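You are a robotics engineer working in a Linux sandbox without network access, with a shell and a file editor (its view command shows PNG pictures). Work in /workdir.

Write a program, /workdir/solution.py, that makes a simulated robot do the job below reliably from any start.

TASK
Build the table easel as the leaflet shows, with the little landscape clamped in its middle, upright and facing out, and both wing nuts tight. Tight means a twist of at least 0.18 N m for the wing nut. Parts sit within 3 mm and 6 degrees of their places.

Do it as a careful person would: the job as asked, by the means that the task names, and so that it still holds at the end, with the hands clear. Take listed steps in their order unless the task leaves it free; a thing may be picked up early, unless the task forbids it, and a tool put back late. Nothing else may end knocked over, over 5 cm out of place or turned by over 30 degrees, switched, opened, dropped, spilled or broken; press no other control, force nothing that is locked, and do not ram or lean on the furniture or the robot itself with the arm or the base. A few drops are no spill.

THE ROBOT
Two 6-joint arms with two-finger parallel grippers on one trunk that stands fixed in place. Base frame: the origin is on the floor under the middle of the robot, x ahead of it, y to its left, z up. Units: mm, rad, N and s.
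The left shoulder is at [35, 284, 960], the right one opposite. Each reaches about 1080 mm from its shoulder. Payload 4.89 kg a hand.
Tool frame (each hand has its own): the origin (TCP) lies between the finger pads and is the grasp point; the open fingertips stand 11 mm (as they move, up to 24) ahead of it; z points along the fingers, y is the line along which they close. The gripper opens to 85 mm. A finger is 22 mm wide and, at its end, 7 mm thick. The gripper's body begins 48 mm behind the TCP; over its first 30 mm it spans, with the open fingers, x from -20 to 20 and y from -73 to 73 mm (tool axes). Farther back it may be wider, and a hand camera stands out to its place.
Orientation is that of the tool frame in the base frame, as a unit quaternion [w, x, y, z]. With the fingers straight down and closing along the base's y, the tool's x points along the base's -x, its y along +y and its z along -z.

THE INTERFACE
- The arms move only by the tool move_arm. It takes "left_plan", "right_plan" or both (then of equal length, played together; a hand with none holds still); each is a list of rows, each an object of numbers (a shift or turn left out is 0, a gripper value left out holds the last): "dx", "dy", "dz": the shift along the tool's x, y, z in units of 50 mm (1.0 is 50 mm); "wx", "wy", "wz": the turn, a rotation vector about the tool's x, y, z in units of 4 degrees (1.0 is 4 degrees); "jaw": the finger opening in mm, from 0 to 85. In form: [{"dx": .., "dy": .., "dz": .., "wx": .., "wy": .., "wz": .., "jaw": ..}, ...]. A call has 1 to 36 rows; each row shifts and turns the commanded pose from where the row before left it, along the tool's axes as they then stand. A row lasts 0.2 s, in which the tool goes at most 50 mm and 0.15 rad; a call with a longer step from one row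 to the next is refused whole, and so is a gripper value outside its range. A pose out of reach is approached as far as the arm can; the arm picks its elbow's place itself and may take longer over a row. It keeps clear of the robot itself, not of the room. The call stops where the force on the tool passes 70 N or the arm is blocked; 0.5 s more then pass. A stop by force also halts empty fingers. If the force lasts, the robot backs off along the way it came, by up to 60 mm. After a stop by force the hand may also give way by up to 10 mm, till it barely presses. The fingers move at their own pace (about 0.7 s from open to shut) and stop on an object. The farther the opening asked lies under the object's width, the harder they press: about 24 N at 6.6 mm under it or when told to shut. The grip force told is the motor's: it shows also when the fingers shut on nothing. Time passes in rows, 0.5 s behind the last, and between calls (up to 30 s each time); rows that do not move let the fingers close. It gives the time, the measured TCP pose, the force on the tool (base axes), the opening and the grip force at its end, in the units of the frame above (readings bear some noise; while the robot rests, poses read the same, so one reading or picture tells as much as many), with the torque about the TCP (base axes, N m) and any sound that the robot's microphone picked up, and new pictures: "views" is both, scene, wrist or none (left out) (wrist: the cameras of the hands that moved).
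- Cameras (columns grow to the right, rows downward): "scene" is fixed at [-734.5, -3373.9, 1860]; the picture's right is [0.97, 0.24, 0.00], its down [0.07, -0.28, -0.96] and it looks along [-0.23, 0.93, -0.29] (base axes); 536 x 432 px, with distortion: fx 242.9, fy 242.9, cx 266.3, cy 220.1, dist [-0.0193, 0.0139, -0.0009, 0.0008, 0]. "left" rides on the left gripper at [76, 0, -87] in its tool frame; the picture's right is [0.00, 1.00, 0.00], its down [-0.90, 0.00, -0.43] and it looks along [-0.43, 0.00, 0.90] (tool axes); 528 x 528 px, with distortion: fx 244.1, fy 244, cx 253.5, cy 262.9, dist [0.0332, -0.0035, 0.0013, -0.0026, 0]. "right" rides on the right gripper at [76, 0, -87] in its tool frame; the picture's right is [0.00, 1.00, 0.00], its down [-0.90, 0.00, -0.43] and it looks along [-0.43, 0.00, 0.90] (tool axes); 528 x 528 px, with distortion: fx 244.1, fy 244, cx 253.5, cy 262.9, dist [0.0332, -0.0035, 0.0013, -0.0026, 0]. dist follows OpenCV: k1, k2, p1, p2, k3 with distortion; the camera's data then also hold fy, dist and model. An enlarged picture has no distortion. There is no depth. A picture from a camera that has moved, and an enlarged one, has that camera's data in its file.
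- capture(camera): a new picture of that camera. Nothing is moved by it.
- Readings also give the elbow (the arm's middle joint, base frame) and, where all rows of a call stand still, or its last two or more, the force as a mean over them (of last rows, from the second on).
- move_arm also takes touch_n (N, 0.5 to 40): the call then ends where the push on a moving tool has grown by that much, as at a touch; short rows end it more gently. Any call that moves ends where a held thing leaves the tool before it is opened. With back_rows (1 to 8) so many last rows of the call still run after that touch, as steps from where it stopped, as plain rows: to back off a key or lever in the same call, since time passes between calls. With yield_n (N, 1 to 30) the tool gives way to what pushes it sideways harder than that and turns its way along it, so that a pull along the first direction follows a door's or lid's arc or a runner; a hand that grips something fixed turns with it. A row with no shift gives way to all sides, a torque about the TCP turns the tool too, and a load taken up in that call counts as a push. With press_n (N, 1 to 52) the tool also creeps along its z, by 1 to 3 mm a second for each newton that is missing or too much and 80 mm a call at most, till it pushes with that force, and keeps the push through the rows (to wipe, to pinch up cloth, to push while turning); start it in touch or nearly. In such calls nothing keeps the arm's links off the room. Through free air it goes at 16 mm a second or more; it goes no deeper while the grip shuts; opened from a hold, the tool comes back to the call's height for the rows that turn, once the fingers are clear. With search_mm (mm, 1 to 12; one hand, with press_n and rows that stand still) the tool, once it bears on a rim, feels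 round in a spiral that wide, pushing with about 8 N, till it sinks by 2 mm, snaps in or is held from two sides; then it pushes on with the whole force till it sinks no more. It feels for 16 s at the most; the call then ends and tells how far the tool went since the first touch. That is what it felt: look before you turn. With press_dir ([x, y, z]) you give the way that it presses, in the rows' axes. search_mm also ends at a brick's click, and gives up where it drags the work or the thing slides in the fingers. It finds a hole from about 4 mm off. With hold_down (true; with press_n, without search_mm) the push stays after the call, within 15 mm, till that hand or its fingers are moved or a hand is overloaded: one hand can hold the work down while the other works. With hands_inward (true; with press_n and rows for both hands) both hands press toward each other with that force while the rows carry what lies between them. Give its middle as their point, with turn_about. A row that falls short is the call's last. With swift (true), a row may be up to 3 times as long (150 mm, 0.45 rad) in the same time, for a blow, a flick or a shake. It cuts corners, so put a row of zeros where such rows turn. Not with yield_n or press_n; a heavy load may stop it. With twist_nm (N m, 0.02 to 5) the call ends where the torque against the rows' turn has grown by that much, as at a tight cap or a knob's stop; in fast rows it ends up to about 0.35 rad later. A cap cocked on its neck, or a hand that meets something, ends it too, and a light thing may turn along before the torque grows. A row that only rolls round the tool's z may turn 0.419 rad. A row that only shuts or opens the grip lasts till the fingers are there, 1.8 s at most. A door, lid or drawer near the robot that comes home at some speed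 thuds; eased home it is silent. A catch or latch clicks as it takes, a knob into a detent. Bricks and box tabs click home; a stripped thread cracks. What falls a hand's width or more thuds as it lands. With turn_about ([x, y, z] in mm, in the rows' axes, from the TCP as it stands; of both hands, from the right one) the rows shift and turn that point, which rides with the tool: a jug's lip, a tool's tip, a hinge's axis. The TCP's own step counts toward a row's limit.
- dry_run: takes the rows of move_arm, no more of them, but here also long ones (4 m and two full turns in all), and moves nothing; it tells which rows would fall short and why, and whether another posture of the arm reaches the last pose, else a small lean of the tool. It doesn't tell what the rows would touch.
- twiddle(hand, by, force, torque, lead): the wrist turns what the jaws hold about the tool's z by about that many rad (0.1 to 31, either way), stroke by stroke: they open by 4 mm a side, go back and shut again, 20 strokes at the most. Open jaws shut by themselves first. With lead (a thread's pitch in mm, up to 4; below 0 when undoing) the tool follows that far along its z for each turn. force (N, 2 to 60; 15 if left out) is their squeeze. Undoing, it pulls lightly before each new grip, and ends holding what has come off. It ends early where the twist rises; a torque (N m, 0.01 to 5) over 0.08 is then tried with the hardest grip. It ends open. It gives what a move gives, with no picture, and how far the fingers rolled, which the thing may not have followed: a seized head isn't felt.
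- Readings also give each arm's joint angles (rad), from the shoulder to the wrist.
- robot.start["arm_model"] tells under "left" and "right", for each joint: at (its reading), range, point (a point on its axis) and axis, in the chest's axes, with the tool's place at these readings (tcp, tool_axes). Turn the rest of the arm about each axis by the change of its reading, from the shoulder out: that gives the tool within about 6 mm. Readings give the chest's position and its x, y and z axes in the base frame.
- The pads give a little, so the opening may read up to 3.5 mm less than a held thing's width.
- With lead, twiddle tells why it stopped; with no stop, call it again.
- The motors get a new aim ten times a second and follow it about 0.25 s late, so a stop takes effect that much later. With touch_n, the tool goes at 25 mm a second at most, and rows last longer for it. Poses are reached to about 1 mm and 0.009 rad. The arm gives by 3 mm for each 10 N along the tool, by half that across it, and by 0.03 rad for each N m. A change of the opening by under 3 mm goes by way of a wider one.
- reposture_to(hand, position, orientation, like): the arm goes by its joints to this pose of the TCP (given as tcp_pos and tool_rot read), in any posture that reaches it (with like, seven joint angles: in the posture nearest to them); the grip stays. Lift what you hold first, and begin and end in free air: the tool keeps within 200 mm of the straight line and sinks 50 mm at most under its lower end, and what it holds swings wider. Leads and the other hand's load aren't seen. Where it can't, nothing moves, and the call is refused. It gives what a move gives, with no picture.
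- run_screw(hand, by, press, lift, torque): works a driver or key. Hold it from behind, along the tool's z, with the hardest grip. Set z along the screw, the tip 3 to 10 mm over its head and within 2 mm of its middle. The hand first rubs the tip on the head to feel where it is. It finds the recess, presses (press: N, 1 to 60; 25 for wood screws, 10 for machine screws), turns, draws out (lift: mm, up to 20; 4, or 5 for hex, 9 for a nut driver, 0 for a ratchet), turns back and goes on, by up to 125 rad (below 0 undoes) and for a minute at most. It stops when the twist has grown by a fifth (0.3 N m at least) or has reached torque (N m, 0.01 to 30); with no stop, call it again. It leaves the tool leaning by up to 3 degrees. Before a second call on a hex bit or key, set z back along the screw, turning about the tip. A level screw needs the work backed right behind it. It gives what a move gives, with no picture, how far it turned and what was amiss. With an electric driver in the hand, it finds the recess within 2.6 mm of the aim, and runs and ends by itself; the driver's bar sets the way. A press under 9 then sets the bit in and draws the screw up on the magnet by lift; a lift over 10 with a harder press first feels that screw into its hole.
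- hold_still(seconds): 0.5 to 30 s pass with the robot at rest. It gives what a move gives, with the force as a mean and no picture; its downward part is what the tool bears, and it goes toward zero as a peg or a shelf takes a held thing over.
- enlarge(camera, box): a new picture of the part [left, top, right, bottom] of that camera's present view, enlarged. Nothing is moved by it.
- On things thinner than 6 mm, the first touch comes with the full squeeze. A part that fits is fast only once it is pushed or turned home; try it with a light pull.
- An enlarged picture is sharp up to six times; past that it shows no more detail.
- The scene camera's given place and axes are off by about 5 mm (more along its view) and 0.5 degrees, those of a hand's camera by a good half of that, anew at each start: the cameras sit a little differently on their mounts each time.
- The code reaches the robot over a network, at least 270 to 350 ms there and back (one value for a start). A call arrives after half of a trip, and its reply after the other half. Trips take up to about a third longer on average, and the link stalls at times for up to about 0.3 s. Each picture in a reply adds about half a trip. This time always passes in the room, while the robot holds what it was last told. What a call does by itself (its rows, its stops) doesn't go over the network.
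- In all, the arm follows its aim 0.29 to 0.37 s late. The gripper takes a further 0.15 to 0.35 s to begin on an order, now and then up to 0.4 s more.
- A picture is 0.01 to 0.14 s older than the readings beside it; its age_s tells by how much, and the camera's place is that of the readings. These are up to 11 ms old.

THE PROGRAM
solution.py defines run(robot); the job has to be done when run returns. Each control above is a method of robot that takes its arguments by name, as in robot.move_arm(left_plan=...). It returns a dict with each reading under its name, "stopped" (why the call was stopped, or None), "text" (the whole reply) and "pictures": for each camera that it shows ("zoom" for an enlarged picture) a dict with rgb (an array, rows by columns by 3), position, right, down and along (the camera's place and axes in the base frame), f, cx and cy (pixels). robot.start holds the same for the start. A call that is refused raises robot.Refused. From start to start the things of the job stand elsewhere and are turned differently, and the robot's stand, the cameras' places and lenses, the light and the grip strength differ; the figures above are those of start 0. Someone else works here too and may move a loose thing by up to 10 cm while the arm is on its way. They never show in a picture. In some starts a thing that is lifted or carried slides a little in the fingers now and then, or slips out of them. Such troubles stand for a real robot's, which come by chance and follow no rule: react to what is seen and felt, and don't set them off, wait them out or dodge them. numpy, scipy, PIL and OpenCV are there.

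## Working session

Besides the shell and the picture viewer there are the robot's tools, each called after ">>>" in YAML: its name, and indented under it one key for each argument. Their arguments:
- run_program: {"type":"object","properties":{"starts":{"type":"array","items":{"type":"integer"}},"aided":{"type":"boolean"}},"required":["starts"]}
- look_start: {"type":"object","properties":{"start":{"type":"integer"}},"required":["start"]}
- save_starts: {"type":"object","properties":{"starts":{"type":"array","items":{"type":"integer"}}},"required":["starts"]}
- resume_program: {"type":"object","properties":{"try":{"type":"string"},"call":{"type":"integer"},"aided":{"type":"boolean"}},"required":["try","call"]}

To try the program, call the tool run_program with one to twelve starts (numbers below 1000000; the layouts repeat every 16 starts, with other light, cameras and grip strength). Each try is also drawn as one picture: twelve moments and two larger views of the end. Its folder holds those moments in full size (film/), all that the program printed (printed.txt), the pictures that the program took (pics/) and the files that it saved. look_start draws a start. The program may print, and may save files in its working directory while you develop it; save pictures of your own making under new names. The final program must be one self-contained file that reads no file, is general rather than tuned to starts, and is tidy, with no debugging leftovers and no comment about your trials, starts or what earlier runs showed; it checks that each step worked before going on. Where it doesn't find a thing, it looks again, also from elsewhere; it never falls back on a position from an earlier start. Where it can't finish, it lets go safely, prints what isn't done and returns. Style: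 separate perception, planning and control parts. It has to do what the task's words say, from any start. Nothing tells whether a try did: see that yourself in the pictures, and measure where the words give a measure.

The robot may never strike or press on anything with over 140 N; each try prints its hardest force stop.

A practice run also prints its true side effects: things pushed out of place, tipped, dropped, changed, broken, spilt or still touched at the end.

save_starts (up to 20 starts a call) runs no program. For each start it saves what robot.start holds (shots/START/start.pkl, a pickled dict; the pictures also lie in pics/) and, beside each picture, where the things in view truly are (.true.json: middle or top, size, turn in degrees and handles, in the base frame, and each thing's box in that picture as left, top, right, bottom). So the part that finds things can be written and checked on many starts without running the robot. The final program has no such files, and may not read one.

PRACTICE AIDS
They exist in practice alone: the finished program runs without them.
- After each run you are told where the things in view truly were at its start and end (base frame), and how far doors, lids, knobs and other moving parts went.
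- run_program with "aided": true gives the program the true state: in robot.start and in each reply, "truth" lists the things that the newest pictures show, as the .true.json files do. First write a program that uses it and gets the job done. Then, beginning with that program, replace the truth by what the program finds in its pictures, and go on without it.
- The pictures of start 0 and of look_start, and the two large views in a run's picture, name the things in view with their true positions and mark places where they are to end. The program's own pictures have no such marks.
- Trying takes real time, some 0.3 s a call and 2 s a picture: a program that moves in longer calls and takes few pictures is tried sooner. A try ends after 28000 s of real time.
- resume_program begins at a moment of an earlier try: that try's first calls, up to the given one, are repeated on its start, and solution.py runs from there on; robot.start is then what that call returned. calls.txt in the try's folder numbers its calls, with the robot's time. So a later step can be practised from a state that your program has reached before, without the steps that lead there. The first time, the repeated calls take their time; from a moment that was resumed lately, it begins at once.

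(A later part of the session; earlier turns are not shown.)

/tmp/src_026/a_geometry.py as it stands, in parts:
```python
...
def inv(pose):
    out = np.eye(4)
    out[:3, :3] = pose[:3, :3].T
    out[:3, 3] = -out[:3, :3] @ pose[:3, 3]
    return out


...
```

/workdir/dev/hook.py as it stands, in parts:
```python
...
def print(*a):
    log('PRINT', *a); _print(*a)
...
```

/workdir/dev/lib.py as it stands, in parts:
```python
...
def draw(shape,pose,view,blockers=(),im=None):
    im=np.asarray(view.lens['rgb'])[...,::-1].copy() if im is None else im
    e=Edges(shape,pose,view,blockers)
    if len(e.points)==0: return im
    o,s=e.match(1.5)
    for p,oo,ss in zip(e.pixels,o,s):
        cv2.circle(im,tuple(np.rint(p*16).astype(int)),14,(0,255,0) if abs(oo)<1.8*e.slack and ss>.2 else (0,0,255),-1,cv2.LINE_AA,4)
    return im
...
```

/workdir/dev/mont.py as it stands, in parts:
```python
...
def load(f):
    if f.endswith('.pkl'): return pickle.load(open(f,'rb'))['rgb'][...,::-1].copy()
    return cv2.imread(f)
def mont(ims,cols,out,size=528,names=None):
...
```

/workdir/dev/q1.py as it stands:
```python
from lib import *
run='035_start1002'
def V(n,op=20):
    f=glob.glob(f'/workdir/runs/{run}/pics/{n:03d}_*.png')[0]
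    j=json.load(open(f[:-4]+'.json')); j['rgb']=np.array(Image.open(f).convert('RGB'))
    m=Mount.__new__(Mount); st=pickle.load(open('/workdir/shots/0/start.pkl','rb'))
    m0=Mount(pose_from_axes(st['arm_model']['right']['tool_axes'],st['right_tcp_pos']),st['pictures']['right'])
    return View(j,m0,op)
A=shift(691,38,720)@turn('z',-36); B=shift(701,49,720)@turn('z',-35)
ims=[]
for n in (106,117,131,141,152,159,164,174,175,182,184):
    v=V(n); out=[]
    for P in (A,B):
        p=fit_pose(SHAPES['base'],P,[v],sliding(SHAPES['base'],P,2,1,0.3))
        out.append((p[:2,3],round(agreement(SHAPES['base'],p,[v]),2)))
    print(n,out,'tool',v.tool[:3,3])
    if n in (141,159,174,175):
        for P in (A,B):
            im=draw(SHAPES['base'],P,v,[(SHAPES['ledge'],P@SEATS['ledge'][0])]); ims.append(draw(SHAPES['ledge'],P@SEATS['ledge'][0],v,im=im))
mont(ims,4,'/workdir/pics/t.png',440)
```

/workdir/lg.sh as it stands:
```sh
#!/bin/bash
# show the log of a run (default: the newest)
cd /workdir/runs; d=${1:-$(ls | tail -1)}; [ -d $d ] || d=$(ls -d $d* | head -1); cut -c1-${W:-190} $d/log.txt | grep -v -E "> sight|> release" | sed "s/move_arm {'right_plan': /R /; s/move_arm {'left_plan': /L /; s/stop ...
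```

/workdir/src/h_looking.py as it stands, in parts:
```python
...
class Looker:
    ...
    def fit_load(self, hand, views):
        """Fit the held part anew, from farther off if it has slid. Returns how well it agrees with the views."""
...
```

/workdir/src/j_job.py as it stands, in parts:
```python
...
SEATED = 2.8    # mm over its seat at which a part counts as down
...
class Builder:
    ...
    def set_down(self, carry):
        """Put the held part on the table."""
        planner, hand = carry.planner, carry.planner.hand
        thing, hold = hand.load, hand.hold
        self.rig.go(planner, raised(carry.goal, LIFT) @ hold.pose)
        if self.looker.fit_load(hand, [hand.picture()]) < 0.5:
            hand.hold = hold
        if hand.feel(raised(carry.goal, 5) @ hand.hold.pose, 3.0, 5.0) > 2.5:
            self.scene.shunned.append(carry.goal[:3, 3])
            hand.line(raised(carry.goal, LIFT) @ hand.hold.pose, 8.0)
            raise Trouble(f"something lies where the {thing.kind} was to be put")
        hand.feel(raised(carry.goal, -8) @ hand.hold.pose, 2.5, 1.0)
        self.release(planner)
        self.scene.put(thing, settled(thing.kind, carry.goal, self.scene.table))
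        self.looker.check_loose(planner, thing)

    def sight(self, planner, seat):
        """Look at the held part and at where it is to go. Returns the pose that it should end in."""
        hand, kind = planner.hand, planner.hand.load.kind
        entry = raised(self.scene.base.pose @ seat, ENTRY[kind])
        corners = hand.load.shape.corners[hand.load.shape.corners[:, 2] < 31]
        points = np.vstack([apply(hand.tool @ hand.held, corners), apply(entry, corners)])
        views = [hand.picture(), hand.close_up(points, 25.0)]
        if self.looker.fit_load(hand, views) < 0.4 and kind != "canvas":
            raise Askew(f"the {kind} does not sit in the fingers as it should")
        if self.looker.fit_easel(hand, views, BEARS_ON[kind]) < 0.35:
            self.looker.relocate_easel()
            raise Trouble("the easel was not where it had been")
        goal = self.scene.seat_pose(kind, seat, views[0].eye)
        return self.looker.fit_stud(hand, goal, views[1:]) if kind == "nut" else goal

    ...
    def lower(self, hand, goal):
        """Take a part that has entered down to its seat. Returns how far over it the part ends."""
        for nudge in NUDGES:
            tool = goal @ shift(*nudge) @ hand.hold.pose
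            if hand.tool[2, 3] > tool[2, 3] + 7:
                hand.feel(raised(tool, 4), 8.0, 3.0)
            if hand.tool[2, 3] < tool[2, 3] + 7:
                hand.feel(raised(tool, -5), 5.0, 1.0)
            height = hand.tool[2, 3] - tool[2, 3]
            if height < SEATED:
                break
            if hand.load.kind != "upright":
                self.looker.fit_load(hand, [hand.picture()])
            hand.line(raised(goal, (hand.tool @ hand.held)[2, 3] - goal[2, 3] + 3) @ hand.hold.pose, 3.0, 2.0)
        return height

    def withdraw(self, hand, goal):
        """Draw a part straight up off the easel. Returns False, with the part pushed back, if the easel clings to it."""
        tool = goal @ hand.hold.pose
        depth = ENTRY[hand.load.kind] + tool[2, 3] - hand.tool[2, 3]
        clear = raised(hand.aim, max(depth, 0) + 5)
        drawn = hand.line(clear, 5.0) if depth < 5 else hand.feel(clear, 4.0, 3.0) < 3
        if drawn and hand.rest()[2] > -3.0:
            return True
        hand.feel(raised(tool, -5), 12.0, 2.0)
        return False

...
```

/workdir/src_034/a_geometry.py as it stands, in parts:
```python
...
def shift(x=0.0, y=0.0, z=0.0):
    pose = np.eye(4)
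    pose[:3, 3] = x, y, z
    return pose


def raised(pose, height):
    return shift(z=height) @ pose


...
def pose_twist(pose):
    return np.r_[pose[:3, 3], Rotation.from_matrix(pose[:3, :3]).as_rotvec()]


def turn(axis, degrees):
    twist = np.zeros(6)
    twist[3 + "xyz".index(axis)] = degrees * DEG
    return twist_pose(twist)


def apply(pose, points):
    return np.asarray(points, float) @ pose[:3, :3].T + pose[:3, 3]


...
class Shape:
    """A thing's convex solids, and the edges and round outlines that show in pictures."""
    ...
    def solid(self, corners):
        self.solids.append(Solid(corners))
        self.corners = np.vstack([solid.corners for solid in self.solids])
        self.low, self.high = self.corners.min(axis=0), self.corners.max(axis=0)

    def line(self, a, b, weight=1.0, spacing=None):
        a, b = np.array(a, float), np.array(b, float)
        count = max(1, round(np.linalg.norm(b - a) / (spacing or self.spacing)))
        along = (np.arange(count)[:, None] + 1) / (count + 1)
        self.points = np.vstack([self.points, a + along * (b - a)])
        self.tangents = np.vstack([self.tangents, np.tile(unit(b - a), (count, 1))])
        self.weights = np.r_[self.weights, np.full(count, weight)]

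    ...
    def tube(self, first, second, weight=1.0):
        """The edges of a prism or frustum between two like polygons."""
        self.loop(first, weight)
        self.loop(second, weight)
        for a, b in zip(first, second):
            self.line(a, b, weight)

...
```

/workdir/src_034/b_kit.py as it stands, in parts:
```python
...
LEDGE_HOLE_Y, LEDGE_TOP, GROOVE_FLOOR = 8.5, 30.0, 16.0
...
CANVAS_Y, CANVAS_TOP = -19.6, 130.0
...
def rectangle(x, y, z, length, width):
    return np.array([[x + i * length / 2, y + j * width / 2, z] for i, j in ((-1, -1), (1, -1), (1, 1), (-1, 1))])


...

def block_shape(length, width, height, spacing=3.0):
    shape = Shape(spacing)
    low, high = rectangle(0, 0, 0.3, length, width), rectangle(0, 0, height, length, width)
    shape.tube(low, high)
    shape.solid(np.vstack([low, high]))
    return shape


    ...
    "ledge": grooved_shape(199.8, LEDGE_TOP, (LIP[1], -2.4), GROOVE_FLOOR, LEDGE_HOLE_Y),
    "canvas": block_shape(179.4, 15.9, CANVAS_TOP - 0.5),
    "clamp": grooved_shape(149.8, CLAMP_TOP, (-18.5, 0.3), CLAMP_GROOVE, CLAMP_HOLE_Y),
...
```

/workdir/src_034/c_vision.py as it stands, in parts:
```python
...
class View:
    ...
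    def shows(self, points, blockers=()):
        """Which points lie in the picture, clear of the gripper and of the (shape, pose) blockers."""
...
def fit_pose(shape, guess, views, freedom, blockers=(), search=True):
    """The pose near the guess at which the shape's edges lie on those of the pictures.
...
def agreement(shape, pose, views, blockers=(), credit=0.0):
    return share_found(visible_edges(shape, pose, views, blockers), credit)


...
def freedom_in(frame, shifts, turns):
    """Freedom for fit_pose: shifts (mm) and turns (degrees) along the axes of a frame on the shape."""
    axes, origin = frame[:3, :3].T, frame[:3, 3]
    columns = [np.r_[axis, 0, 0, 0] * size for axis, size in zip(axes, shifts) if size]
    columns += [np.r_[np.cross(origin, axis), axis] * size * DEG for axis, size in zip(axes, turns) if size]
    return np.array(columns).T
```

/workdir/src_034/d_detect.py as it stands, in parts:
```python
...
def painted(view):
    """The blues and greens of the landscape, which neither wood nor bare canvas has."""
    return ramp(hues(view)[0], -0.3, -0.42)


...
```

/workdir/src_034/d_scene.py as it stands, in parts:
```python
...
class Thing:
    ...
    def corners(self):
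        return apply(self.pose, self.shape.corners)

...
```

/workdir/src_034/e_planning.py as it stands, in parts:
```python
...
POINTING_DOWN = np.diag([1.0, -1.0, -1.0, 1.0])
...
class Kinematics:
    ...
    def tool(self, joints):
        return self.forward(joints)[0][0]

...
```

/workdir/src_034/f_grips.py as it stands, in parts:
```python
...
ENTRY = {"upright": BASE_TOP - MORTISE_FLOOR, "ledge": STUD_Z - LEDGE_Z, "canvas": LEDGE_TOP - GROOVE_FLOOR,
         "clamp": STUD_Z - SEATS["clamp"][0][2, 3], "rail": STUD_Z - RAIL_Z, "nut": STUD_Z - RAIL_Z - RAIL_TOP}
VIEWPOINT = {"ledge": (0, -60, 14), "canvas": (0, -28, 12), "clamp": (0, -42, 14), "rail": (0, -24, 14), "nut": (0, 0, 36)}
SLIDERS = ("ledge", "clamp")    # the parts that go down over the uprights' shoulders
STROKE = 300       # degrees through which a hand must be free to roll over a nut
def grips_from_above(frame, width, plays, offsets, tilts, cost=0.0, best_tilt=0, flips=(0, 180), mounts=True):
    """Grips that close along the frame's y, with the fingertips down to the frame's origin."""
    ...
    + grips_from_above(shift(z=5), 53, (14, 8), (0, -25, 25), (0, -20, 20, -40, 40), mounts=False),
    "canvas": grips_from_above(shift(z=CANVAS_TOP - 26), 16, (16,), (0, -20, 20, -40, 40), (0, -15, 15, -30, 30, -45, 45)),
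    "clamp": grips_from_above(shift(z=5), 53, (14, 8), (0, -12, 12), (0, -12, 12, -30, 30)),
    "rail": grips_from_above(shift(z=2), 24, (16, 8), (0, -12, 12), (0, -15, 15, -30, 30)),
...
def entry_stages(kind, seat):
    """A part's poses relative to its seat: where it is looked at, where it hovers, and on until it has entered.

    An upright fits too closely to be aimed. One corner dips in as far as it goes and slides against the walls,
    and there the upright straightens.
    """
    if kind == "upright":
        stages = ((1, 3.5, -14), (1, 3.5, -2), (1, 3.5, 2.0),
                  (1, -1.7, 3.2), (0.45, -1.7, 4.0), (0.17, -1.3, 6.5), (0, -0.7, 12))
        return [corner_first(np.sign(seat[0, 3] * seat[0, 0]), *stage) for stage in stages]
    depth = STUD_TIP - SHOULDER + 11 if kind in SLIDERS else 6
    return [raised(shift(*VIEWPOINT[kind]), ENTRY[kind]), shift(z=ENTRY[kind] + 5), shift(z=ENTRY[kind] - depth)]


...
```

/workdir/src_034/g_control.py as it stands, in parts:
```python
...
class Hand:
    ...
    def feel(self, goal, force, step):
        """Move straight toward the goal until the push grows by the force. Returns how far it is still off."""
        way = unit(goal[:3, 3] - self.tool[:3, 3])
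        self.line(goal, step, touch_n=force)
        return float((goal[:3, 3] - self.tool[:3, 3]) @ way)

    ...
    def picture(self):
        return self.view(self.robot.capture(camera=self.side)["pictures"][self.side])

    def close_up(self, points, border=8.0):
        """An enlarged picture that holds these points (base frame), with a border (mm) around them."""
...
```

View /workdir/pics/t.png

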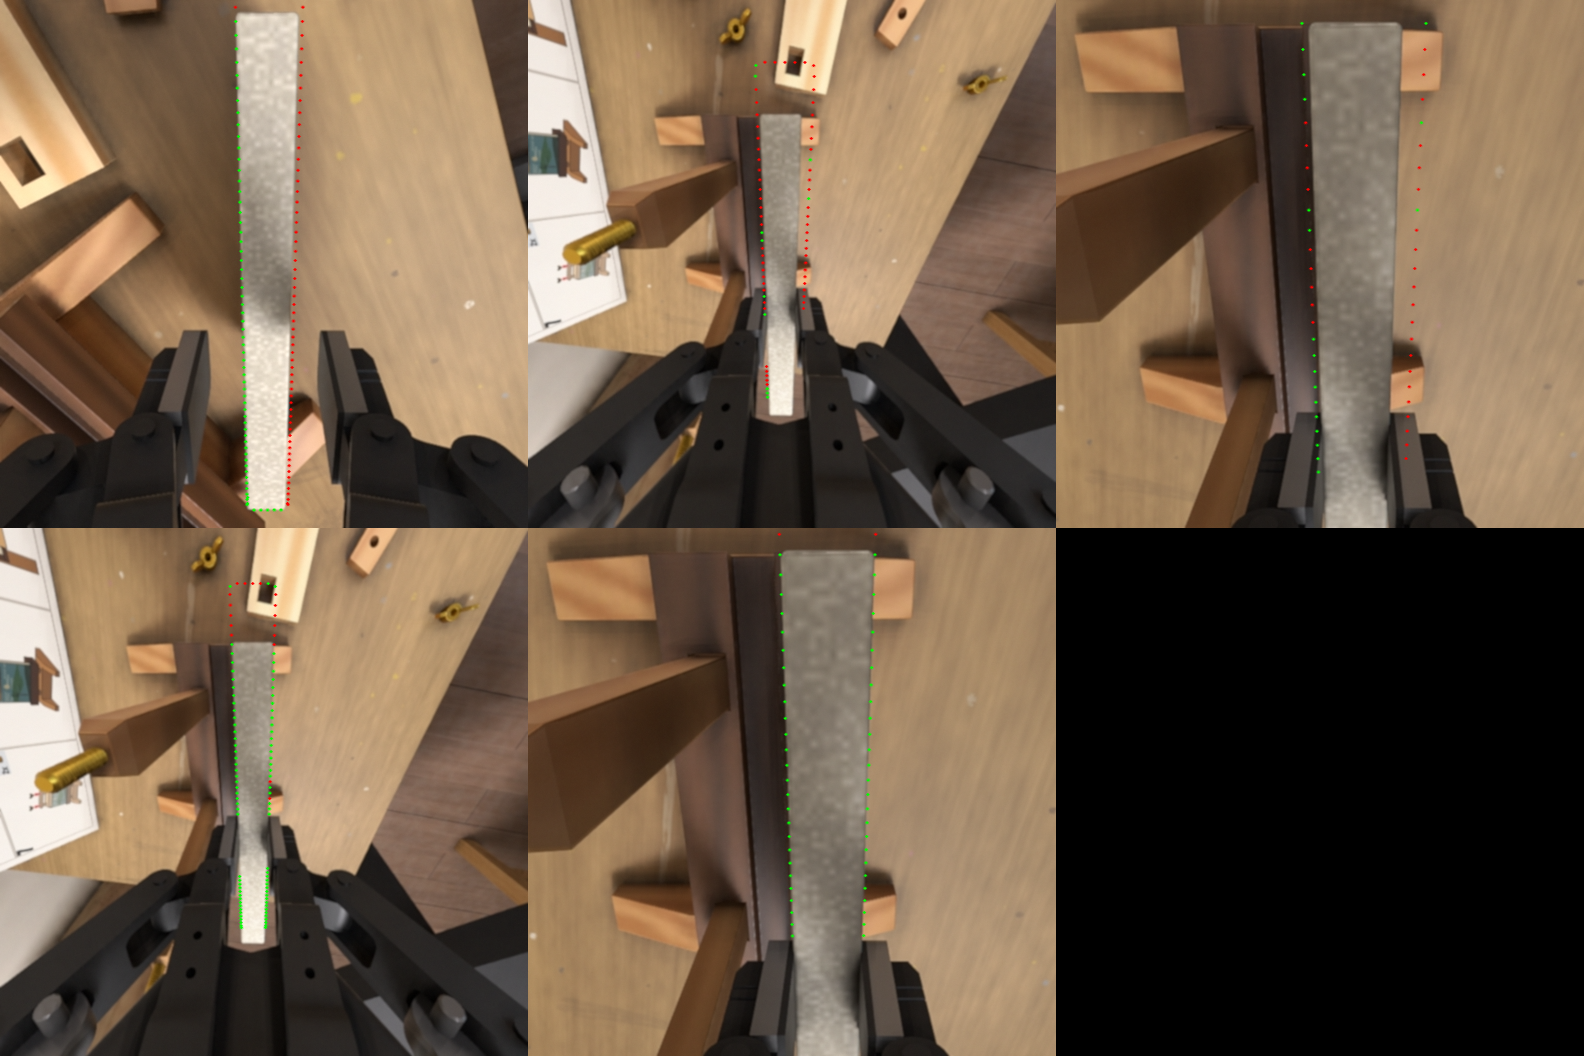

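```bash
cd /workdir; for r in runs/02[46]_* runs/031_* runs/034_*; do echo "== $r"; awk '/> mount canvas/{f=1} /> mount clamp/{f=0} f' $r/log.txt | awk '/> sight|> set_down/{g=1; print} /fit base|> release|> enter/{g=0} g && /fit canvas/' | sed 's/  */ /g; s/\[ /[/g' | cut -c1-130; done 2>/dev/null | head -120
```

```text
== runs/024_start12
> set_down
 fit canvas moved [0.2 -1.6 -0.2 -0. 0. -0. ] agree 0.71 vs truth [-0.4 1.3 0. ] yaw -0.0 tilt 0.4/0
 fit canvas moved [0.9 -1.6 -1.2 -0. -0. -0. ] agree 0.71 vs truth [-0.8 0.7 -0.9] yaw -0.0 tilt 0.4/0
 fit canvas moved [2.5 -1.6 -2.1 -0. -0.8 -0. ] agree 0.71 vs truth [-1.1 0.1 -1.9] yaw -0.0 tilt 1.1/0
> sight
 fit canvas moved [0.8 -0.2 0.2 0. -0.3 -0. ] agree 0.57 vs truth [0.6 0.6 0.2] yaw 0.2 tilt 0.2/1
 fit canvas moved [0.9 -0.3 0.3 0. -0.4 -0. ] agree 0.57 vs truth [0.6 0.5 0.4] yaw 0.2 tilt 0.2/1
 fit canvas moved [-6.7 -0.3 0.2 0. -0.6 -0. ] agree 0.42 vs truth [-5.3 5.8 0.3] yaw 0.2 tilt 0.4/1
== runs/024_start14
> sight
 fit canvas moved [-1.7 -0. 0.1 0. 0.4 -0. ] agree 0.70 vs truth [0.4 -0. -2. ] yaw -0.5 tilt 0.2/1
 fit canvas moved [-2.4 -0. -0.2 0. 0.7 -0. ] agree 0.69 vs truth [0.3 0.3 -2.2] yaw -0.5 tilt 0.5/1
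 fit canvas moved [-2.6 -0. -0.2 0. 0.7 -0. ] agree 0.69 vs truth [0.3 0.4 -2.3] yaw -0.5 tilt 0.6/1
== runs/024_start15
> sight
 fit canvas moved [-0.4 -0.9 -0.8 0. 0.7 -0. ] agree 0.71 vs truth [-0.1 1.6 1.7] yaw -0.1 tilt 0.7/0
 fit canvas moved [0.8 -0.9 -2.3 0. 0.3 -0. ] agree 0.69 vs truth [-0.1 0.9 0.2] yaw -0.1 tilt 0.3/0
 fit canvas moved [2.2 -0.9 -3.1 0. -0.4 -0. ] agree 0.69 vs truth [-0.1 0.2 -0.6] yaw -0.1 tilt 0.4/0
> sight
 fit canvas moved [-0.1 -0. -0.4 -0. 0.1 0. ] agree 0.69 vs truth [0.4 1.6 1.4] yaw -0.1 tilt 0.4/0
 fit canvas moved [1.7 -0. -1.4 0. -0.6 0. ] agree 0.69 vs truth [0.4 0.8 0.4] yaw -0.1 tilt 0.6/0
 fit canvas moved [3. -0. -2. 0. -1.2 0. ] agree 0.69 vs truth [0.4 0.2 -0.2] yaw -0.1 tilt 1.2/0
> sight
 fit canvas moved [0. 0. -0.3 -0. 0. 0. ] agree 0.70 vs truth [0.1 1. 0.8] yaw -0.1 tilt 0.3/1
 fit canvas moved [1.8 0. -1.1 -0. -0.8 0. ] agree 0.69 vs truth [0.1 0.2 -0. ] yaw -0.1 tilt 1.0/1
 fit canvas moved [3.1 0. -1.7 -0. -1.4 0. ] agree 0.69 vs truth [0.1 -0.5 -0.6] yaw -0.1 tilt 1.6/1
== runs/024_start2
> sight
 fit canvas moved [-2. 0.1 0.1 0. 0.4 -0. ] agree 0.71 vs truth [-0.6 1.1 -0.2] yaw 0.3 tilt 0.2/0
 fit canvas moved [-2.2 0.1 0. 0. 0.5 -0. ] agree 0.71 vs truth [-0.6 1.2 -0.3] yaw 0.3 tilt 0.3/0
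 fit canvas moved [-2.4 0.1 -0. 0. 0.6 -0. ] agree 0.71 vs truth [-0.6 1.3 -0.4] yaw 0.3 tilt 0.3/0
> sight
 fit canvas moved [-0. -0. -0. 0. -0. -0.] agree 0.71 vs truth [-0.2 1.2 -0.8] yaw 0.3 tilt 0.1/0
 fit canvas moved [-0.1 -0. -0. 0. 0. -0. ] agree 0.71 vs truth [-0.2 1.2 -0.9] yaw 0.3 tilt 0.1/0
 fit canvas moved [-0.1 -0. -0.1 0. 0. -0. ] agree 0.71 vs truth [-0.2 1.3 -0.9] yaw 0.2 tilt 0.1/0
== runs/026_start0
> sight
 fit canvas moved [0.6 0.1 0.2 -0. -0.2 -0. ] agree 0.63 vs truth [-1.2 0. 0. ] yaw 0.4 tilt 0.3/0
 fit canvas moved [4.2 0.1 -0.3 0. 0.3 -0. ] agree 0.35 vs truth [1.9 -2.6 -0.4] yaw 0.4 tilt 0.2/0
 fit canvas moved [1.7 0.1 0.2 0. -0.1 -0. ] agree 0.63 vs truth [-0.3 -0.7 -0. ] yaw 0.4 tilt 0.2/0
== runs/026_start1
== runs/026_start10
> set_down
 fit canvas moved [-0.1 0.6 0. -0. 0.2 -0. ] agree 0.70 vs truth [-0.9 1. 1.1] yaw -0.0 tilt 0.6/0
 fit canvas moved [-0.1 0.6 0. -0. 0.3 -0. ] agree 0.70 vs truth [-0.9 0.9 1.1] yaw -0.0 tilt 0.6/0
 fit canvas moved [0.1 0.6 -0. -0. -0.1 0. ] agree 0.55 vs truth [-0.8 1.1 1. ] yaw -0.0 tilt 0.3/0
> sight
 fit canvas moved [-0.2 0.6 -0.1 -0. -0.1 -0. ] agree 0.75 vs truth [-0.8 -0.3 0.9] yaw 0.4 tilt 0.0/0
 fit canvas moved [-0.2 0.6 -0.1 -0. -0.1 -0. ] agree 0.75 vs truth [-0.8 -0.3 0.8] yaw 0.4 tilt 0.0/0
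 fit canvas moved [-0.3 0.6 -0.2 -0. -0. -0. ] agree 0.75 vs truth [-0.9 -0.2 0.7] yaw 0.4 tilt 0.1/0
== runs/026_start11
> sight
 fit canvas moved [-0.7 -0. 0.1 0. 0.3 0. ] agree 0.71 vs truth [-0.5 -0.2 0.3] yaw -0.5 tilt 0.4/0
 fit canvas moved [-1.2 -0. 0.1 0. 0.5 0. ] agree 0.71 vs truth [-0.5 0.1 0.2] yaw -0.5 tilt 0.6/0
 fit canvas moved [-1.6 -0. -0.1 0. 0.7 0. ] agree 0.71 vs truth [-0.5 0.2 0. ] yaw -0.5 tilt 0.8/0
> sight
 fit canvas moved [0. 0.1 -0. 0. -0. -0. ] agree 0.71 vs truth [0.2 0. 0.6] yaw -0.5 tilt 0.4/0
 fit canvas moved [0.1 0.1 0. 0. -0.1 -0. ] agree 0.71 vs truth [0.2 -0. 0.6] yaw -0.5 tilt 0.4/0
 fit canvas moved [0.2 0.1 0.1 0. -0.1 -0. ] agree 0.71 vs truth [0.2 -0. 0.6] yaw -0.5 tilt 0.4/0
== runs/026_start13
> set_down
 fit canvas moved [-0.3 -0.2 -0.1 -0. 0.1 0. ] agree 0.71 vs truth [-1. -0.9 -0.1] yaw -0.0 tilt 0.5/0
 fit canvas moved [-0.4 -0.2 -0.2 -0. 0.3 -0. ] agree 0.71 vs truth [-1. -0.9 -0.1] yaw -0.0 tilt 0.5/0
 fit canvas moved [-0.6 -0.2 -0.1 -0. 0.4 -0. ] agree 0.71 vs truth [-1. -0.9 -0.1] yaw -0.0 tilt 0.6/0
> sight
 fit canvas moved [5.3 -0.3 -1.2 -0. -2.1 0. ] agree 0.57 vs truth [2.6 1.2 7.6] yaw 0.4 tilt 2.0/0
 fit canvas moved [4.1 0.1 -6.6 -0. -2. -0. ] agree 0.72 vs truth [1.5 1. 2.2] yaw 0.3 tilt 1.9/0
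 fit canvas moved [0.6 0.1 -8.5 -0. -0.4 -0. ] agree 0.72 vs truth [0.1 0.1 0.3] yaw 0.3 tilt 0.3/0
> sight
 fit canvas moved [-0.3 -0. -0.3 -0. 0.1 -0. ] agree 0.72 vs truth [1.4 1.2 2. ] yaw -0.4 tilt 0.3/2
 fit canvas moved [-2.8 -0. -1.4 -0. 1.3 -0. ] agree 0.72 vs truth [0.4 0.6 0.8] yaw -0.4 tilt 1.4/2
 fit canvas moved [-4.1 -0. -2. -0. 1.9 -0. ] agree 0.72 vs truth [-0.1 0.3 0.2] yaw -0.4 tilt 2.0/2
> sight
 fit canvas moved [-0.4 -0.1 -0.1 -0. 0.1 -0. ] agree 0.72 vs truth [0.3 0.8 1.6] yaw 0.0 tilt 0.6/1
 fit canvas moved [-2.5 -0.1 -1.1 -0. 1.1 -0. ] agree 0.72 vs truth [-0.5 0.3 0.7] yaw 0.0 tilt 0.9/1
 fit canvas moved [-3.9 -0. -1.7 -0. 1.8 -0. ] agree 0.72 vs truth [-1.1 -0. 0. ] yaw 0.0 tilt 1.5/1
== runs/026_start3
> sight
 fit canvas moved [-0.2 0.4 0.1 -0. 0.3 -0. ] agree 0.68 vs truth [0.3 0.4 -0.9] yaw 0.2 tilt 0.3/1
 fit canvas moved [-0.5 0.4 0.1 -0. 0.5 -0. ] agree 0.68 vs truth [0.3 0.6 -1. ] yaw 0.2 tilt 0.4/1
 fit canvas moved [-0.8 0.4 0. -0. 0.6 -0. ] agree 0.68 vs truth [0.2 0.7 -1.1] yaw 0.2 tilt 0.5/1
== runs/026_start4
> sight
 fit canvas moved [0.3 -0.1 -0. -0. -0.1 -0. ] agree 0.29 vs truth [-0.6 -0.7 -0.3] yaw 0.5 tilt 0.1/0
 fit canvas moved [1. -0.1 0.2 -0. -0.4 -0. ] agree 0.29 vs truth [-0.3 -0.5 -0. ] yaw 0.5 tilt 0.2/0
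 fit canvas moved [1.5 -0.1 0.4 -0. -0.6 -0. ] agree 0.29 vs truth [-0.1 -0.3 0.1] yaw 0.5 tilt 0.4/0
== runs/026_start5
> set_down
 fit canvas moved [1.3 -0.5 0.3 0. -0.4 0. ] agree 0.77 vs truth [-0.2 -1.5 0.5] yaw -0.1 tilt 0.4/0
 fit canvas moved [1.4 -0.5 0.4 0. -0.5 0. ] agree 0.76 vs truth [-0.2 -1.5 0.6] yaw -0.1 tilt 0.5/0
 fit canvas moved [1.5 -0.5 0.4 0. -0.5 0. ] agree 0.77 vs truth [-0.1 -1.5 0.6] yaw -0.1 tilt 0.5/0
> sight
 fit canvas moved [-0. -0.5 -0. 0. -0.1 0. ] agree 0.69 vs truth [1.1 -0.5 -0.6] yaw -0.0 tilt 0.5/1
 fit canvas moved [-2.3 -0.5 0.2 0. 1.1 0. ] agree 0.68 vs truth [0.4 0.1 -0.4] yaw -0.0 tilt 0.7/1
 fit canvas moved [-5.1 -0.4 -0.4 0. 2.4 0. ] agree 0.67 vs truth [-0.5 1. -1. ] yaw -0.0 tilt 2.0/1
== runs/026_start6
> sight
 fit canvas moved [0. -0.7 -0.3 -0. -0. 0. ] agree 0.30 vs truth [-0. -0.5 -1. ] yaw -0.1 tilt 0.2/0
 fit canvas moved [2.1 -0.7 -0.6 -0. 0.2 0. ] agree 0.32 vs truth [1.6 -2.2 -1.3] yaw -0.1 tilt 0.3/0
 fit canvas moved [-1.2 -0.7 -0.8 -0. 0.4 0. ] agree 0.43 vs truth [-0.5 0.1 -1.5] yaw -0.1 tilt 0.5/0
== runs/026_start7
> sight
 fit canvas moved [-0.2 -0.3 0.2 -0. 0.4 0. ] agree 0.48 vs truth [0.1 -0.4 0.2] yaw 0.1 tilt 0.4/0
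 fit canvas moved [0.2 -0.3 0.2 -0. 0.5 0. ] agree 0.75 vs truth [0.4 -0.8 0.2] yaw 0.1 tilt 0.5/0
 fit canvas moved [5.1 -0.3 -0.3 -0. 0.9 0. ] agree 0.16 vs truth [3.8 -4.9 -0.3] yaw 0.1 tilt 0.9/0
== runs/026_start8
> sight
 fit canvas moved [-0.4 -0. 0.2 0. -0.1 -0. ] agree 0.71 vs truth [0.2 -0.3 0.7] yaw -0.3 tilt 0.2/1
 fit canvas moved [-0.5 -0. 0.4 -0. -0.1 -0. ] agree 0.71 vs truth [0.2 -0.3 0.9] yaw -0.3 tilt 0.3/1
 fit canvas moved [-0.6 -0. 0.5 -0. -0. -0. ] agree 0.71 vs truth [0.2 -0.2 1. ] yaw -0.3 tilt 0.2/1
== runs/026_start9
> set_down
 fit canvas moved [1.1 -0.5 0.3 0. -0.5 0. ] agree 0.78 vs truth [1.3 -0.3 -0.3] yaw -0.2 tilt 0.4/1
 fit canvas moved [1.5 -0.5 0.6 0. -0.7 0. ] agree 0.78 vs truth [1.5 -0.2 0.1] yaw -0.2 tilt 0.6/1
 fit canvas moved [1.4 -0.5 0.6 0. -0.6 0. ] agree 0.80 vs truth [1.4 -0.2 0.1] yaw -0.2 tilt 0.6/1
> sight
 fit canvas moved [0.8 -0.5 -0. 0. -0.1 0. ] agree 0.70 vs truth [-0.2 -0.9 -0.7] yaw -0.4 tilt 0.2/0
 fit canvas moved [0.7 -0.5 -0. 0. -0.1 0. ] agree 0.70 vs truth [-0.3 -0.9 -0.7] yaw -0.4 tilt 0.2/0
 fit canvas moved [0.6 -0.5 -0.1 0. -0. 0. ] agree 0.70 vs truth [-0.3 -0.9 -0.8] yaw -0.4 tilt 0.2/0
```

```bash
cd /workdir; export OMP_NUM_THREADS=1; cat > dev/q3.py <<'E'
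exec(open('q1.py').read().split("ims=[]")[0])
def cshape(sp):
    s=Shape(); low,high=rectangle(0,0,.3,179.4,15.9),rectangle(0,0,129.5,179.4,15.9)
    for ring in low,high:
        for k in range(4): s.line(ring[k],ring[(k+1)%4],spacing=sp if k%2 else 3.0)
    for a,b in zip(low,high): s.line(a,b)
    s.solid(np.vstack([low,high])); return s
vs=[V(174,16),V(175,16)]
t=vs[1].tool
held=inv(shift(0,0,127.9)@POINTING_DOWN)
held=held if (t@held)[:3,0]@A[:3,0]>0 else held@turn('z',180)
ims=[]
for sp in (3,1.2,0.8):
  C=cshape(sp); g0=g=t@held
  for loose in (1,3,7,7,3):
    fr=freedom_in(inv(inv(t)@g),(1.5*loose,.7,1.2*loose),np.multiply((0.1,1.5,0.1),(1,loose,1)))
    q=fit_pose(C,g,vs,fr); print(sp,loose,pose_twist(inv(g0)@q)*[1,1,1,57.3,57.3,57.3],round(agreement(C,q,vs),2), apply(inv(A)@q,[[-90,0,0],[90,0,0]])[:,2])
    if loose==7: g=q
  ims+=[draw(C,q,w) for w in vs]
mont(ims,4,'/workdir/pics/t.png',440)
E
cd dev; python3 q3.py
```

```text
3 1 [ 0.61 -1.35 -0.24  0.   -0.   -0.01] 0.24 [104.7  103.37]
3 3 [-24.52   0.19  -5.73  -0.    10.06   0.02] 0.42 [115.1   82.34]
3 7 [  4.44   0.37 -22.89  -0.    -0.55  -0.  ] 0.21 [81.16 81.55]
3 7 [  9.35   0.41 -24.22   0.    -1.6   -0.01] 0.32 [78.14 81.83]
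3 3 [  9.31   0.42 -24.26   0.    -1.62  -0.02] 0.31 [78.07 81.82]
1.2 1 [ 1.44 -1.36 -0.18  0.   -0.12 -0.01] 0.28 [104.56 103.6 ]
1.2 3 [-7.27 -0.6  -3.29  0.    3.93 -0.02] 0.22 [107.87  94.21]
1.2 7 [ -1.91   0.37 -22.72  -0.    -0.31   0.  ] 0.89 [81.74 81.39]
1.2 7 [  0.88   0.41 -24.39   0.    -1.54  -0.01] 0.87 [78.12 81.64]
1.2 3 [  1.07   0.42 -24.48   0.    -1.63  -0.02] 0.87 [77.89 81.67]
0.8 1 [ 1.84 -1.37 -0.15  0.   -0.18 -0.01] 0.29 [104.5  103.72]
0.8 3 [-23.9    0.2   -5.6   -0.    10.01   0.01] 0.68 [115.15  82.55]
0.8 7 [ -2.13   0.36 -22.6   -0.    -0.21   0.  ] 0.92 [82.02 81.35]
0.8 7 [  0.85   0.41 -24.38   0.    -1.53  -0.01] 0.91 [78.15 81.63]
0.8 3 [  1.05   0.42 -24.47   0.    -1.62  -0.02] 0.91 [77.91 81.67]
```

View /workdir/pics/t.png

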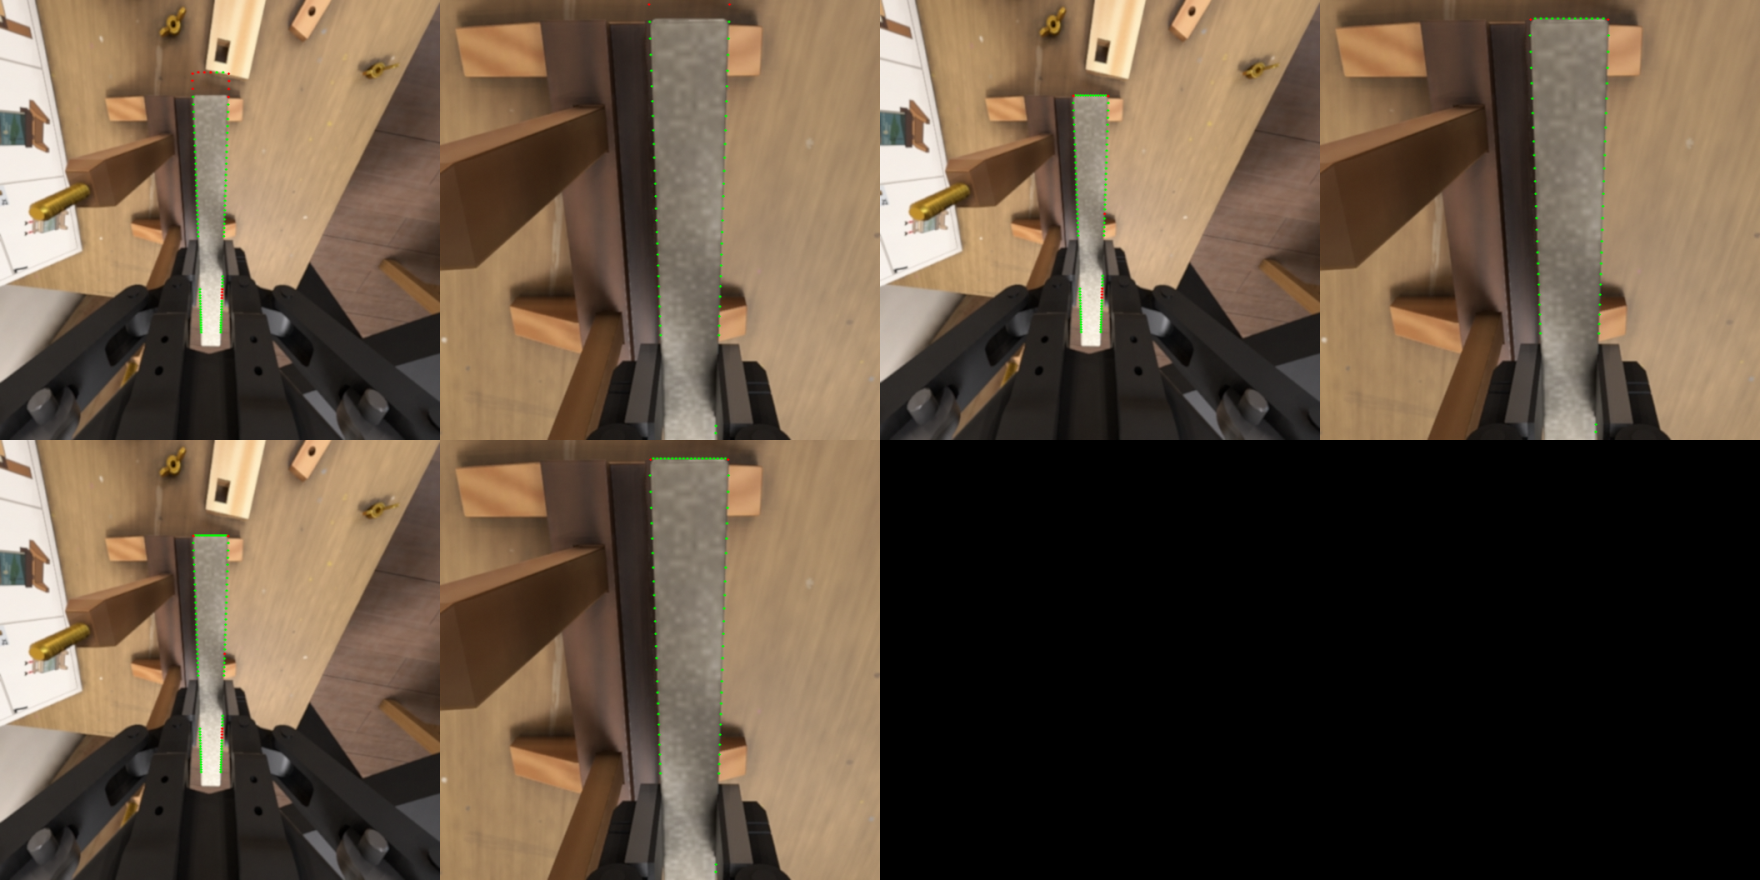

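```bash
cd /workdir; cat runs/02[46]_*/log.txt runs/03[1-4]_*/log.txt | awk '/> set_down/{g=1; best=0; next} g && /fit /{for(i=1;i<=NF;i++) if($i=="agree" && $(i+1)>best){best=$(i+1); k=$2}} g && /touch_n/{print k, best; g=0}' | sort | awk '{a[$1]=a[$1]" "$2} END{for(k in a) print k, a[k]}'
python3 - <<'E'
p='/workdir/src/b_kit.py'; s=open(p).read()
s=s.replace('''def block_shape(length, width, height, spacing=3.0):
    shape = Shape(spacing)
    low, high = rectangle(0, 0, 0.3, length, width), rectangle(0, 0, height, length, width)
    shape.tube(low, high)
    shape.solid(np.vstack([low, high]))
    return shape
''','''def block_shape(length, width, height, across=3.0):
    """A block whose edges across its width have a spacing of their own."""
    shape = Shape()
    low, high = rectangle(0, 0, 0.3, length, width), rectangle(0, 0, height, length, width)
    for k in range(4):
        shape.line(low[k], high[k])
        for face in low, high:
            shape.line(face[k - 1], face[k], spacing=None if k % 2 else across)
    shape.solid(np.vstack([low, high]))
    return shape
''')
s=s.replace('block_shape(179.4, 15.9, CANVAS_TOP - 0.5)','block_shape(179.4, 15.9, CANVAS_TOP - 0.5, 1.2)')
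open(p,'w').write(s)
p='/workdir/src/f_grips.py'; s=open(p).read()
s=s.replace('''VIEWPOINT = {"ledge": (0, -60, 14), "canvas": (0, -28, 12), "clamp": (0, -42, 14), "rail": (0, -24, 14), "nut": (0, 0, 36)}
''','''VIEWPOINT = {"ledge": (0, -60, 14), "canvas": (0, -36, 26), "clamp": (0, -42, 14), "rail": (0, -24, 14), "nut": (0, 0, 36)}
HOVER = collections.defaultdict(lambda: 5.0, canvas=16.0)    # how far over that height it is lined up with its seat
''')
s=s.replace('''    "canvas": grips_from_above(shift(z=CANVAS_TOP - 26), 16, (16,), (0, -20, 20, -40, 40), (0, -15, 15, -30, 30, -45, 45)),
''','''    "canvas": grips_from_above(shift(z=CANVAS_TOP - 36), 16, (16,), (0, -20, 20, -40, 40), (0, -15, 15, -30, 30))
    + grips_from_above(shift(z=CANVAS_TOP - 26), 16, (16,), (0, -20, 20, -40, 40), (0, -15, 15, -30, 30, -45, 45), 2.0),
''')
s=s.replace('''    return [raised(shift(*VIEWPOINT[kind]), ENTRY[kind]), shift(z=ENTRY[kind] + 5), shift(z=ENTRY[kind] - depth)]
''','''    return [raised(stage, ENTRY[kind]) for stage in (shift(*VIEWPOINT[kind]), shift(z=HOVER[kind]), shift(z=-depth))]
''')
open(p,'w').write(s)
p='/workdir/src/j_job.py'; s=open(p).read()
s=s.replace('''        if self.looker.fit_load(hand, [hand.picture()]) < 0.5:
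            hand.hold = hold
        if hand.feel(raised(carry.goal, 5) @ hand.hold.pose, 3.0, 5.0) > 2.5:
''','''        seen = self.looker.fit_load(hand, [hand.picture()]) > 0.5
        if not seen:
            hand.hold = hold
        if hand.feel(raised(carry.goal, 5) @ hand.hold.pose, 3.0, 5.0) > 2.5 and seen:
''')
s=s.replace('''        corners = hand.load.shape.corners[hand.load.shape.corners[:, 2] < 31]
        points = np.vstack([apply(hand.tool @ hand.held, corners), apply(entry, corners)])
        views = [hand.picture(), hand.close_up(points, 25.0)]
        if self.looker.fit_load(hand, views) < 0.4 and kind != "canvas":
''','''        views, corners = [hand.picture()], hand.load.shape.corners
        held, low = apply(hand.tool @ hand.held, corners), corners[:, 2] <= LEDGE_TOP
        in_view = views[0].shows(held) & (corners[:, 2] <= CANVAS_TOP)
        views.append(hand.close_up(np.vstack([held[low | in_view], apply(entry, corners[low])]), 25.0))
        if self.looker.fit_load(hand, views) < 0.4:
''')
s=s.replace('''        """Take a part that has entered down to its seat. Returns how far over it the part ends."""
''','''        """Take a part that has entered down to its seat. Returns how far over it the part bears on something."""
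''')
s=s.replace('''            height = hand.tool[2, 3] - tool[2, 3]
            if height < SEATED:
''','''            height = hand.tool[2, 3] - tool[2, 3] if hand.stopped else math.inf
            if height < SEATED:
''')
s=s.replace("clear = raised(hand.aim, max(depth, 0) + 5)","clear = raised(hand.aim, max(depth, 0) + HOVER[hand.load.kind])")
open(p,'w').write(s)
E
cd /workdir; cat runs/02[46]_*/log.txt runs/03[14]_*/log.txt | awk '/> lower/{g=1; next} g && /touch_n/{last=$0} g && /> leave|> withdraw|> release/{print (last ~ /TOUCH/ ? "touch" : "NO " last); g=0}' | cut -c1-170 | sort | uniq -c
```

```text
ledge  0.83 0.83 0.86 0.88 0.88 0.90 0.93 0.93 0.93 0.94 0.94 0.95 0.95 0.95 0.96 0.96 0.98
nut  0.49 0.56 0.65 0.66 0.68 0.73 0.74 0.75 0.76 0.77 0.78 0.79 0.79 0.81 0.83 0.83 0.84 0.84 0.86 0.90 0.92
upright  0.18 0.22 0.23 0.29 0.41 0.72 0.76 0.81 0.83 0.84 0.85 0.86
rail  0.88
clamp  0.83
canvas  0.70 0.71 0.71 0.77 0.80 0.83 0.85
      1 NO   #111 t281 move_arm {'right_plan': 9, 'touch_n': 8.0}  tcp [ 505.2 -564.9  846.2] F [ 0.6 -0.4 -0.6] T [-4. -6.  3.] gap 20.2  
      1 NO   #111 t304 move_arm {'right_plan': 10, 'touch_n': 5.0}  tcp [ 479.3 -519.9  924.6] F [1.2 0.4 3.4] T [-3. -4. -3.] gap 19.8  
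      1 NO   #131 t313 move_arm {'right_plan': 8, 'touch_n': 8.0}  tcp [ 505.3 -566.2  844.2] F [ 0.5  1.  -0.4] T [ 3. -4.  2.] gap 20.2  
      1 NO   #158 t357 move_arm {'right_plan': 7, 'touch_n': 8.0}  tcp [ 504.9 -567.3  843. ] F [-0.6 -1.4 -0.9] T [-9.  4. -4.] gap 20.2  
      1 NO   #164 t479 move_arm {'right_plan': 3, 'touch_n': 8.0}  tcp [686.9  33.  953.3] F [ 0.6 -0.7  0.1] T [ 1.  6. -2.] gap 52.8  
      1 NO   #71 t217 move_arm {'right_plan': 9, 'touch_n': 8.0}  tcp [ 503.9 -563.9  846.8] F [-1.3  0.2 -0.4] T [1. 1. 0.] gap 20.2  
      1 NO   #74 t203 move_arm {'left_plan': 3, 'touch_n': 8.0}  tcp [ 479.  -413.9  842.3] F [-3.1  3.2  4.7] T [ 24. -61.   9.] gap 20.2  
      1 NO   #91 t249 move_arm {'right_plan': 9, 'touch_n': 8.0}  tcp [ 504.4 -563.7  847. ] F [-0.2 -0.7 -1.1] T [-3.  3.  5.] gap 20.2  
    129 touch
```

```bash
cd /workdir; python3 - <<'E'
p='/workdir/src/j_job.py'; s=open(p).read()
s=s.replace('''            height = hand.tool[2, 3] - tool[2, 3] if hand.stopped else math.inf
            if height < SEATED:
''','''            height = hand.tool[2, 3] - tool[2, 3]
            if height < -SEATED and not hand.stopped:
                height = math.inf
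            if height < SEATED:
''')
open(p,'w').write(s)
import json
for t in json.load(open('shots/0/pics/000_right.true.json'))['things']:
    if 'landscape' in t['name']: print(t)
E
W=260 ./lg.sh 034_start121 | grep -n -B12 -A6 "slipped" | head -60; ls runs/034_start121/pics | grep png | sed -n 45,75p | tr '\n' ' '
```

```text
{'name': 'little landscape', 'centre': [897.0, -72.0, 791.0], 'size': [180.0, 16.0, 130.0], 'yaw': -56.0, 'tilt': 0, 'foot_top_z': [726.0, 856.0], 'box': [390, 324, 514, 400]}
143-> approach ledge
144- #75 t254 R 35} [12.099999999999998] tcp [530.2 -122.3 806.2] F [0.4 0.9 -0.5] T [-2. 0. 2.] gap 12.2 
145- EXTRA {1.70 times; it has an f, cx and cy of its own: }
146- fit ledge moved [0.5 0.3 0.1 0. 0. -0.2] agree 0.96 vs truth [-0.3 -0.7 -0.1] yaw -0.3 tilt 0.0/0
147-> grasp ledge
148- #77 t256 R 1} tcp [529.7 -121.6 798.4] F [-0.9 0.5 0.3] T [1. 2. 1.] gap 12.2 
149- #78 t259 R 10, touch_n: 5.0} tcp [528.2 -123.1 761.3] F [0.2 -0.1 0.4] T [4. 1. -4.] gap 12.2 
150- #79 t261 R 1} [0.0] tcp [528.3 -123.1 761.6] F [0. -0.3 0.1] T [11. 11. 1.] gap 6.8 
151- #80 t263 R 5} tcp [528.1 -123.2 802. ] F [-0.4 -0.4 -1.9] T [-7. 2. -2.] gap 6.8 
152-> insert
153- #81 t266 R 26} tcp [529.7 -123.3 961.2] F [-0.1 0.2 -0.5] T [1. 0. 3.] gap 0.3 row9: the held thing left the tool; the commanded pose is now the measured one 
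154- EXTRA {row9: the held thing left the tool; the commanded pose is now the measured one}
155:PRINT the ledge slipped out of the fingers
156- truth ledge [543.0, -106.0, 735.0] yaw -43.0 tilt 0 foot 720.0
157-> recover
158- #83 t268 R 1} [12.099999999999998] tcp [529.5 -123.2 960.7] F [0.2 0.5 -0.4] T [-1. 2. 1.] gap 12.0 
159-> relocate ledge
160- #84 t271 R 6} tcp [554.1 -117.9 965.3] F [0. 0.5 0.4] T [2. 0. 3.] gap 12.0 
161- #86 t278 R 28} tcp [543.1 -188.9 937.9] F [0.5 0.6 0.5] T [-1. 0. 0.] gap 12.0 
--
249-> approach canvas
250- #105 t365 R 20} [32.0] tcp [911. -72.1 893.8] F [0. 0.4 0.4] T [0. 1. 1.] gap 32.1 
251- EXTRA {1.71 times; it has an f, cx and cy of its own: }
252- fit canvas moved [-0.5 0.1 0. 0. 0. -0.1] agree 0.62 vs truth [0.8 -1.4 -0.5] yaw -0.5 tilt 0.0/0
253-> grasp canvas
254- #107 t367 R 1} tcp [913.9 -74.6 886.9] F [0.9 -0.4 0.7] T [-5. -2. -5.] gap 32.1 
255- #108 t370 R 9, touch_n: 5.0} tcp [927.8 -85.9 854.9] F [-0.2 0.5 -0.8] T [2. 0. 0.] gap 32.1 
256- #109 t371 R 1} [0.0] tcp [927.8 -86. 855.1] F [0.3 0.2 -0.4] T [0. 3. -5.] gap 15.8 
257- #110 t374 R 6} tcp [928.2 -85.7 894.9] F [-0.5 0.4 -0.3] T [-2. 0. -2.] gap 15.8 
258-> set_down
259- #111 t382 R 35} tcp [608.8 -75.8 1067. ] F [-0.1 -0.3 0.7] T [4. 1. 2.] gap 0.0 row29: the held thing left the tool; the commanded pose is now the measured one heard: thud
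260- EXTRA {row29: the held thing left the tool; the commanded pose is now the measured one}
261:PRINT the canvas slipped out of the fingers
262- truth landscape [629.0, -114.0, 749.0] yaw -5.0 tilt 71 foot 720.0
263-> recover
264- #113 t384 R 1} [32.0] tcp [609.8 -75.9 1067.6] F [0.3 -0.2 0.1] T [-4. -2. -2.] gap 31.7 
265-> relocate canvas
266- #114 t386 R 6} tcp [551.8 31.6 1017.2] F [-0.2 -0.4 0.4] T [2. 1. 0.] gap 31.7 
267- #116 t393 R 21} tcp [625.1 -72.3 965.2] F [-0.6 -0.4 0.2] T [2. 3. -1.] gap 31.7 
148_zoom.png 150_zoom.png 152_zoom.png 155_zoom.png 157_zoom.png 160_zoom.png 162_right.png 164_right.png 166_right.png 169_right.png 171_right.png 173_right.png 175_right.png 178_zoom.png 180_zoom.png 182_zoom.png 185_zoom.png 187_zoom.png 189_zoom.png 192_right.png 195_right.png 197_zoom.png 200_zoom.png 202_right.png 205_right.png 209_right.png 211_right.png 214_right.png 216_right.png 218_right.png 221_zoom.png 
```

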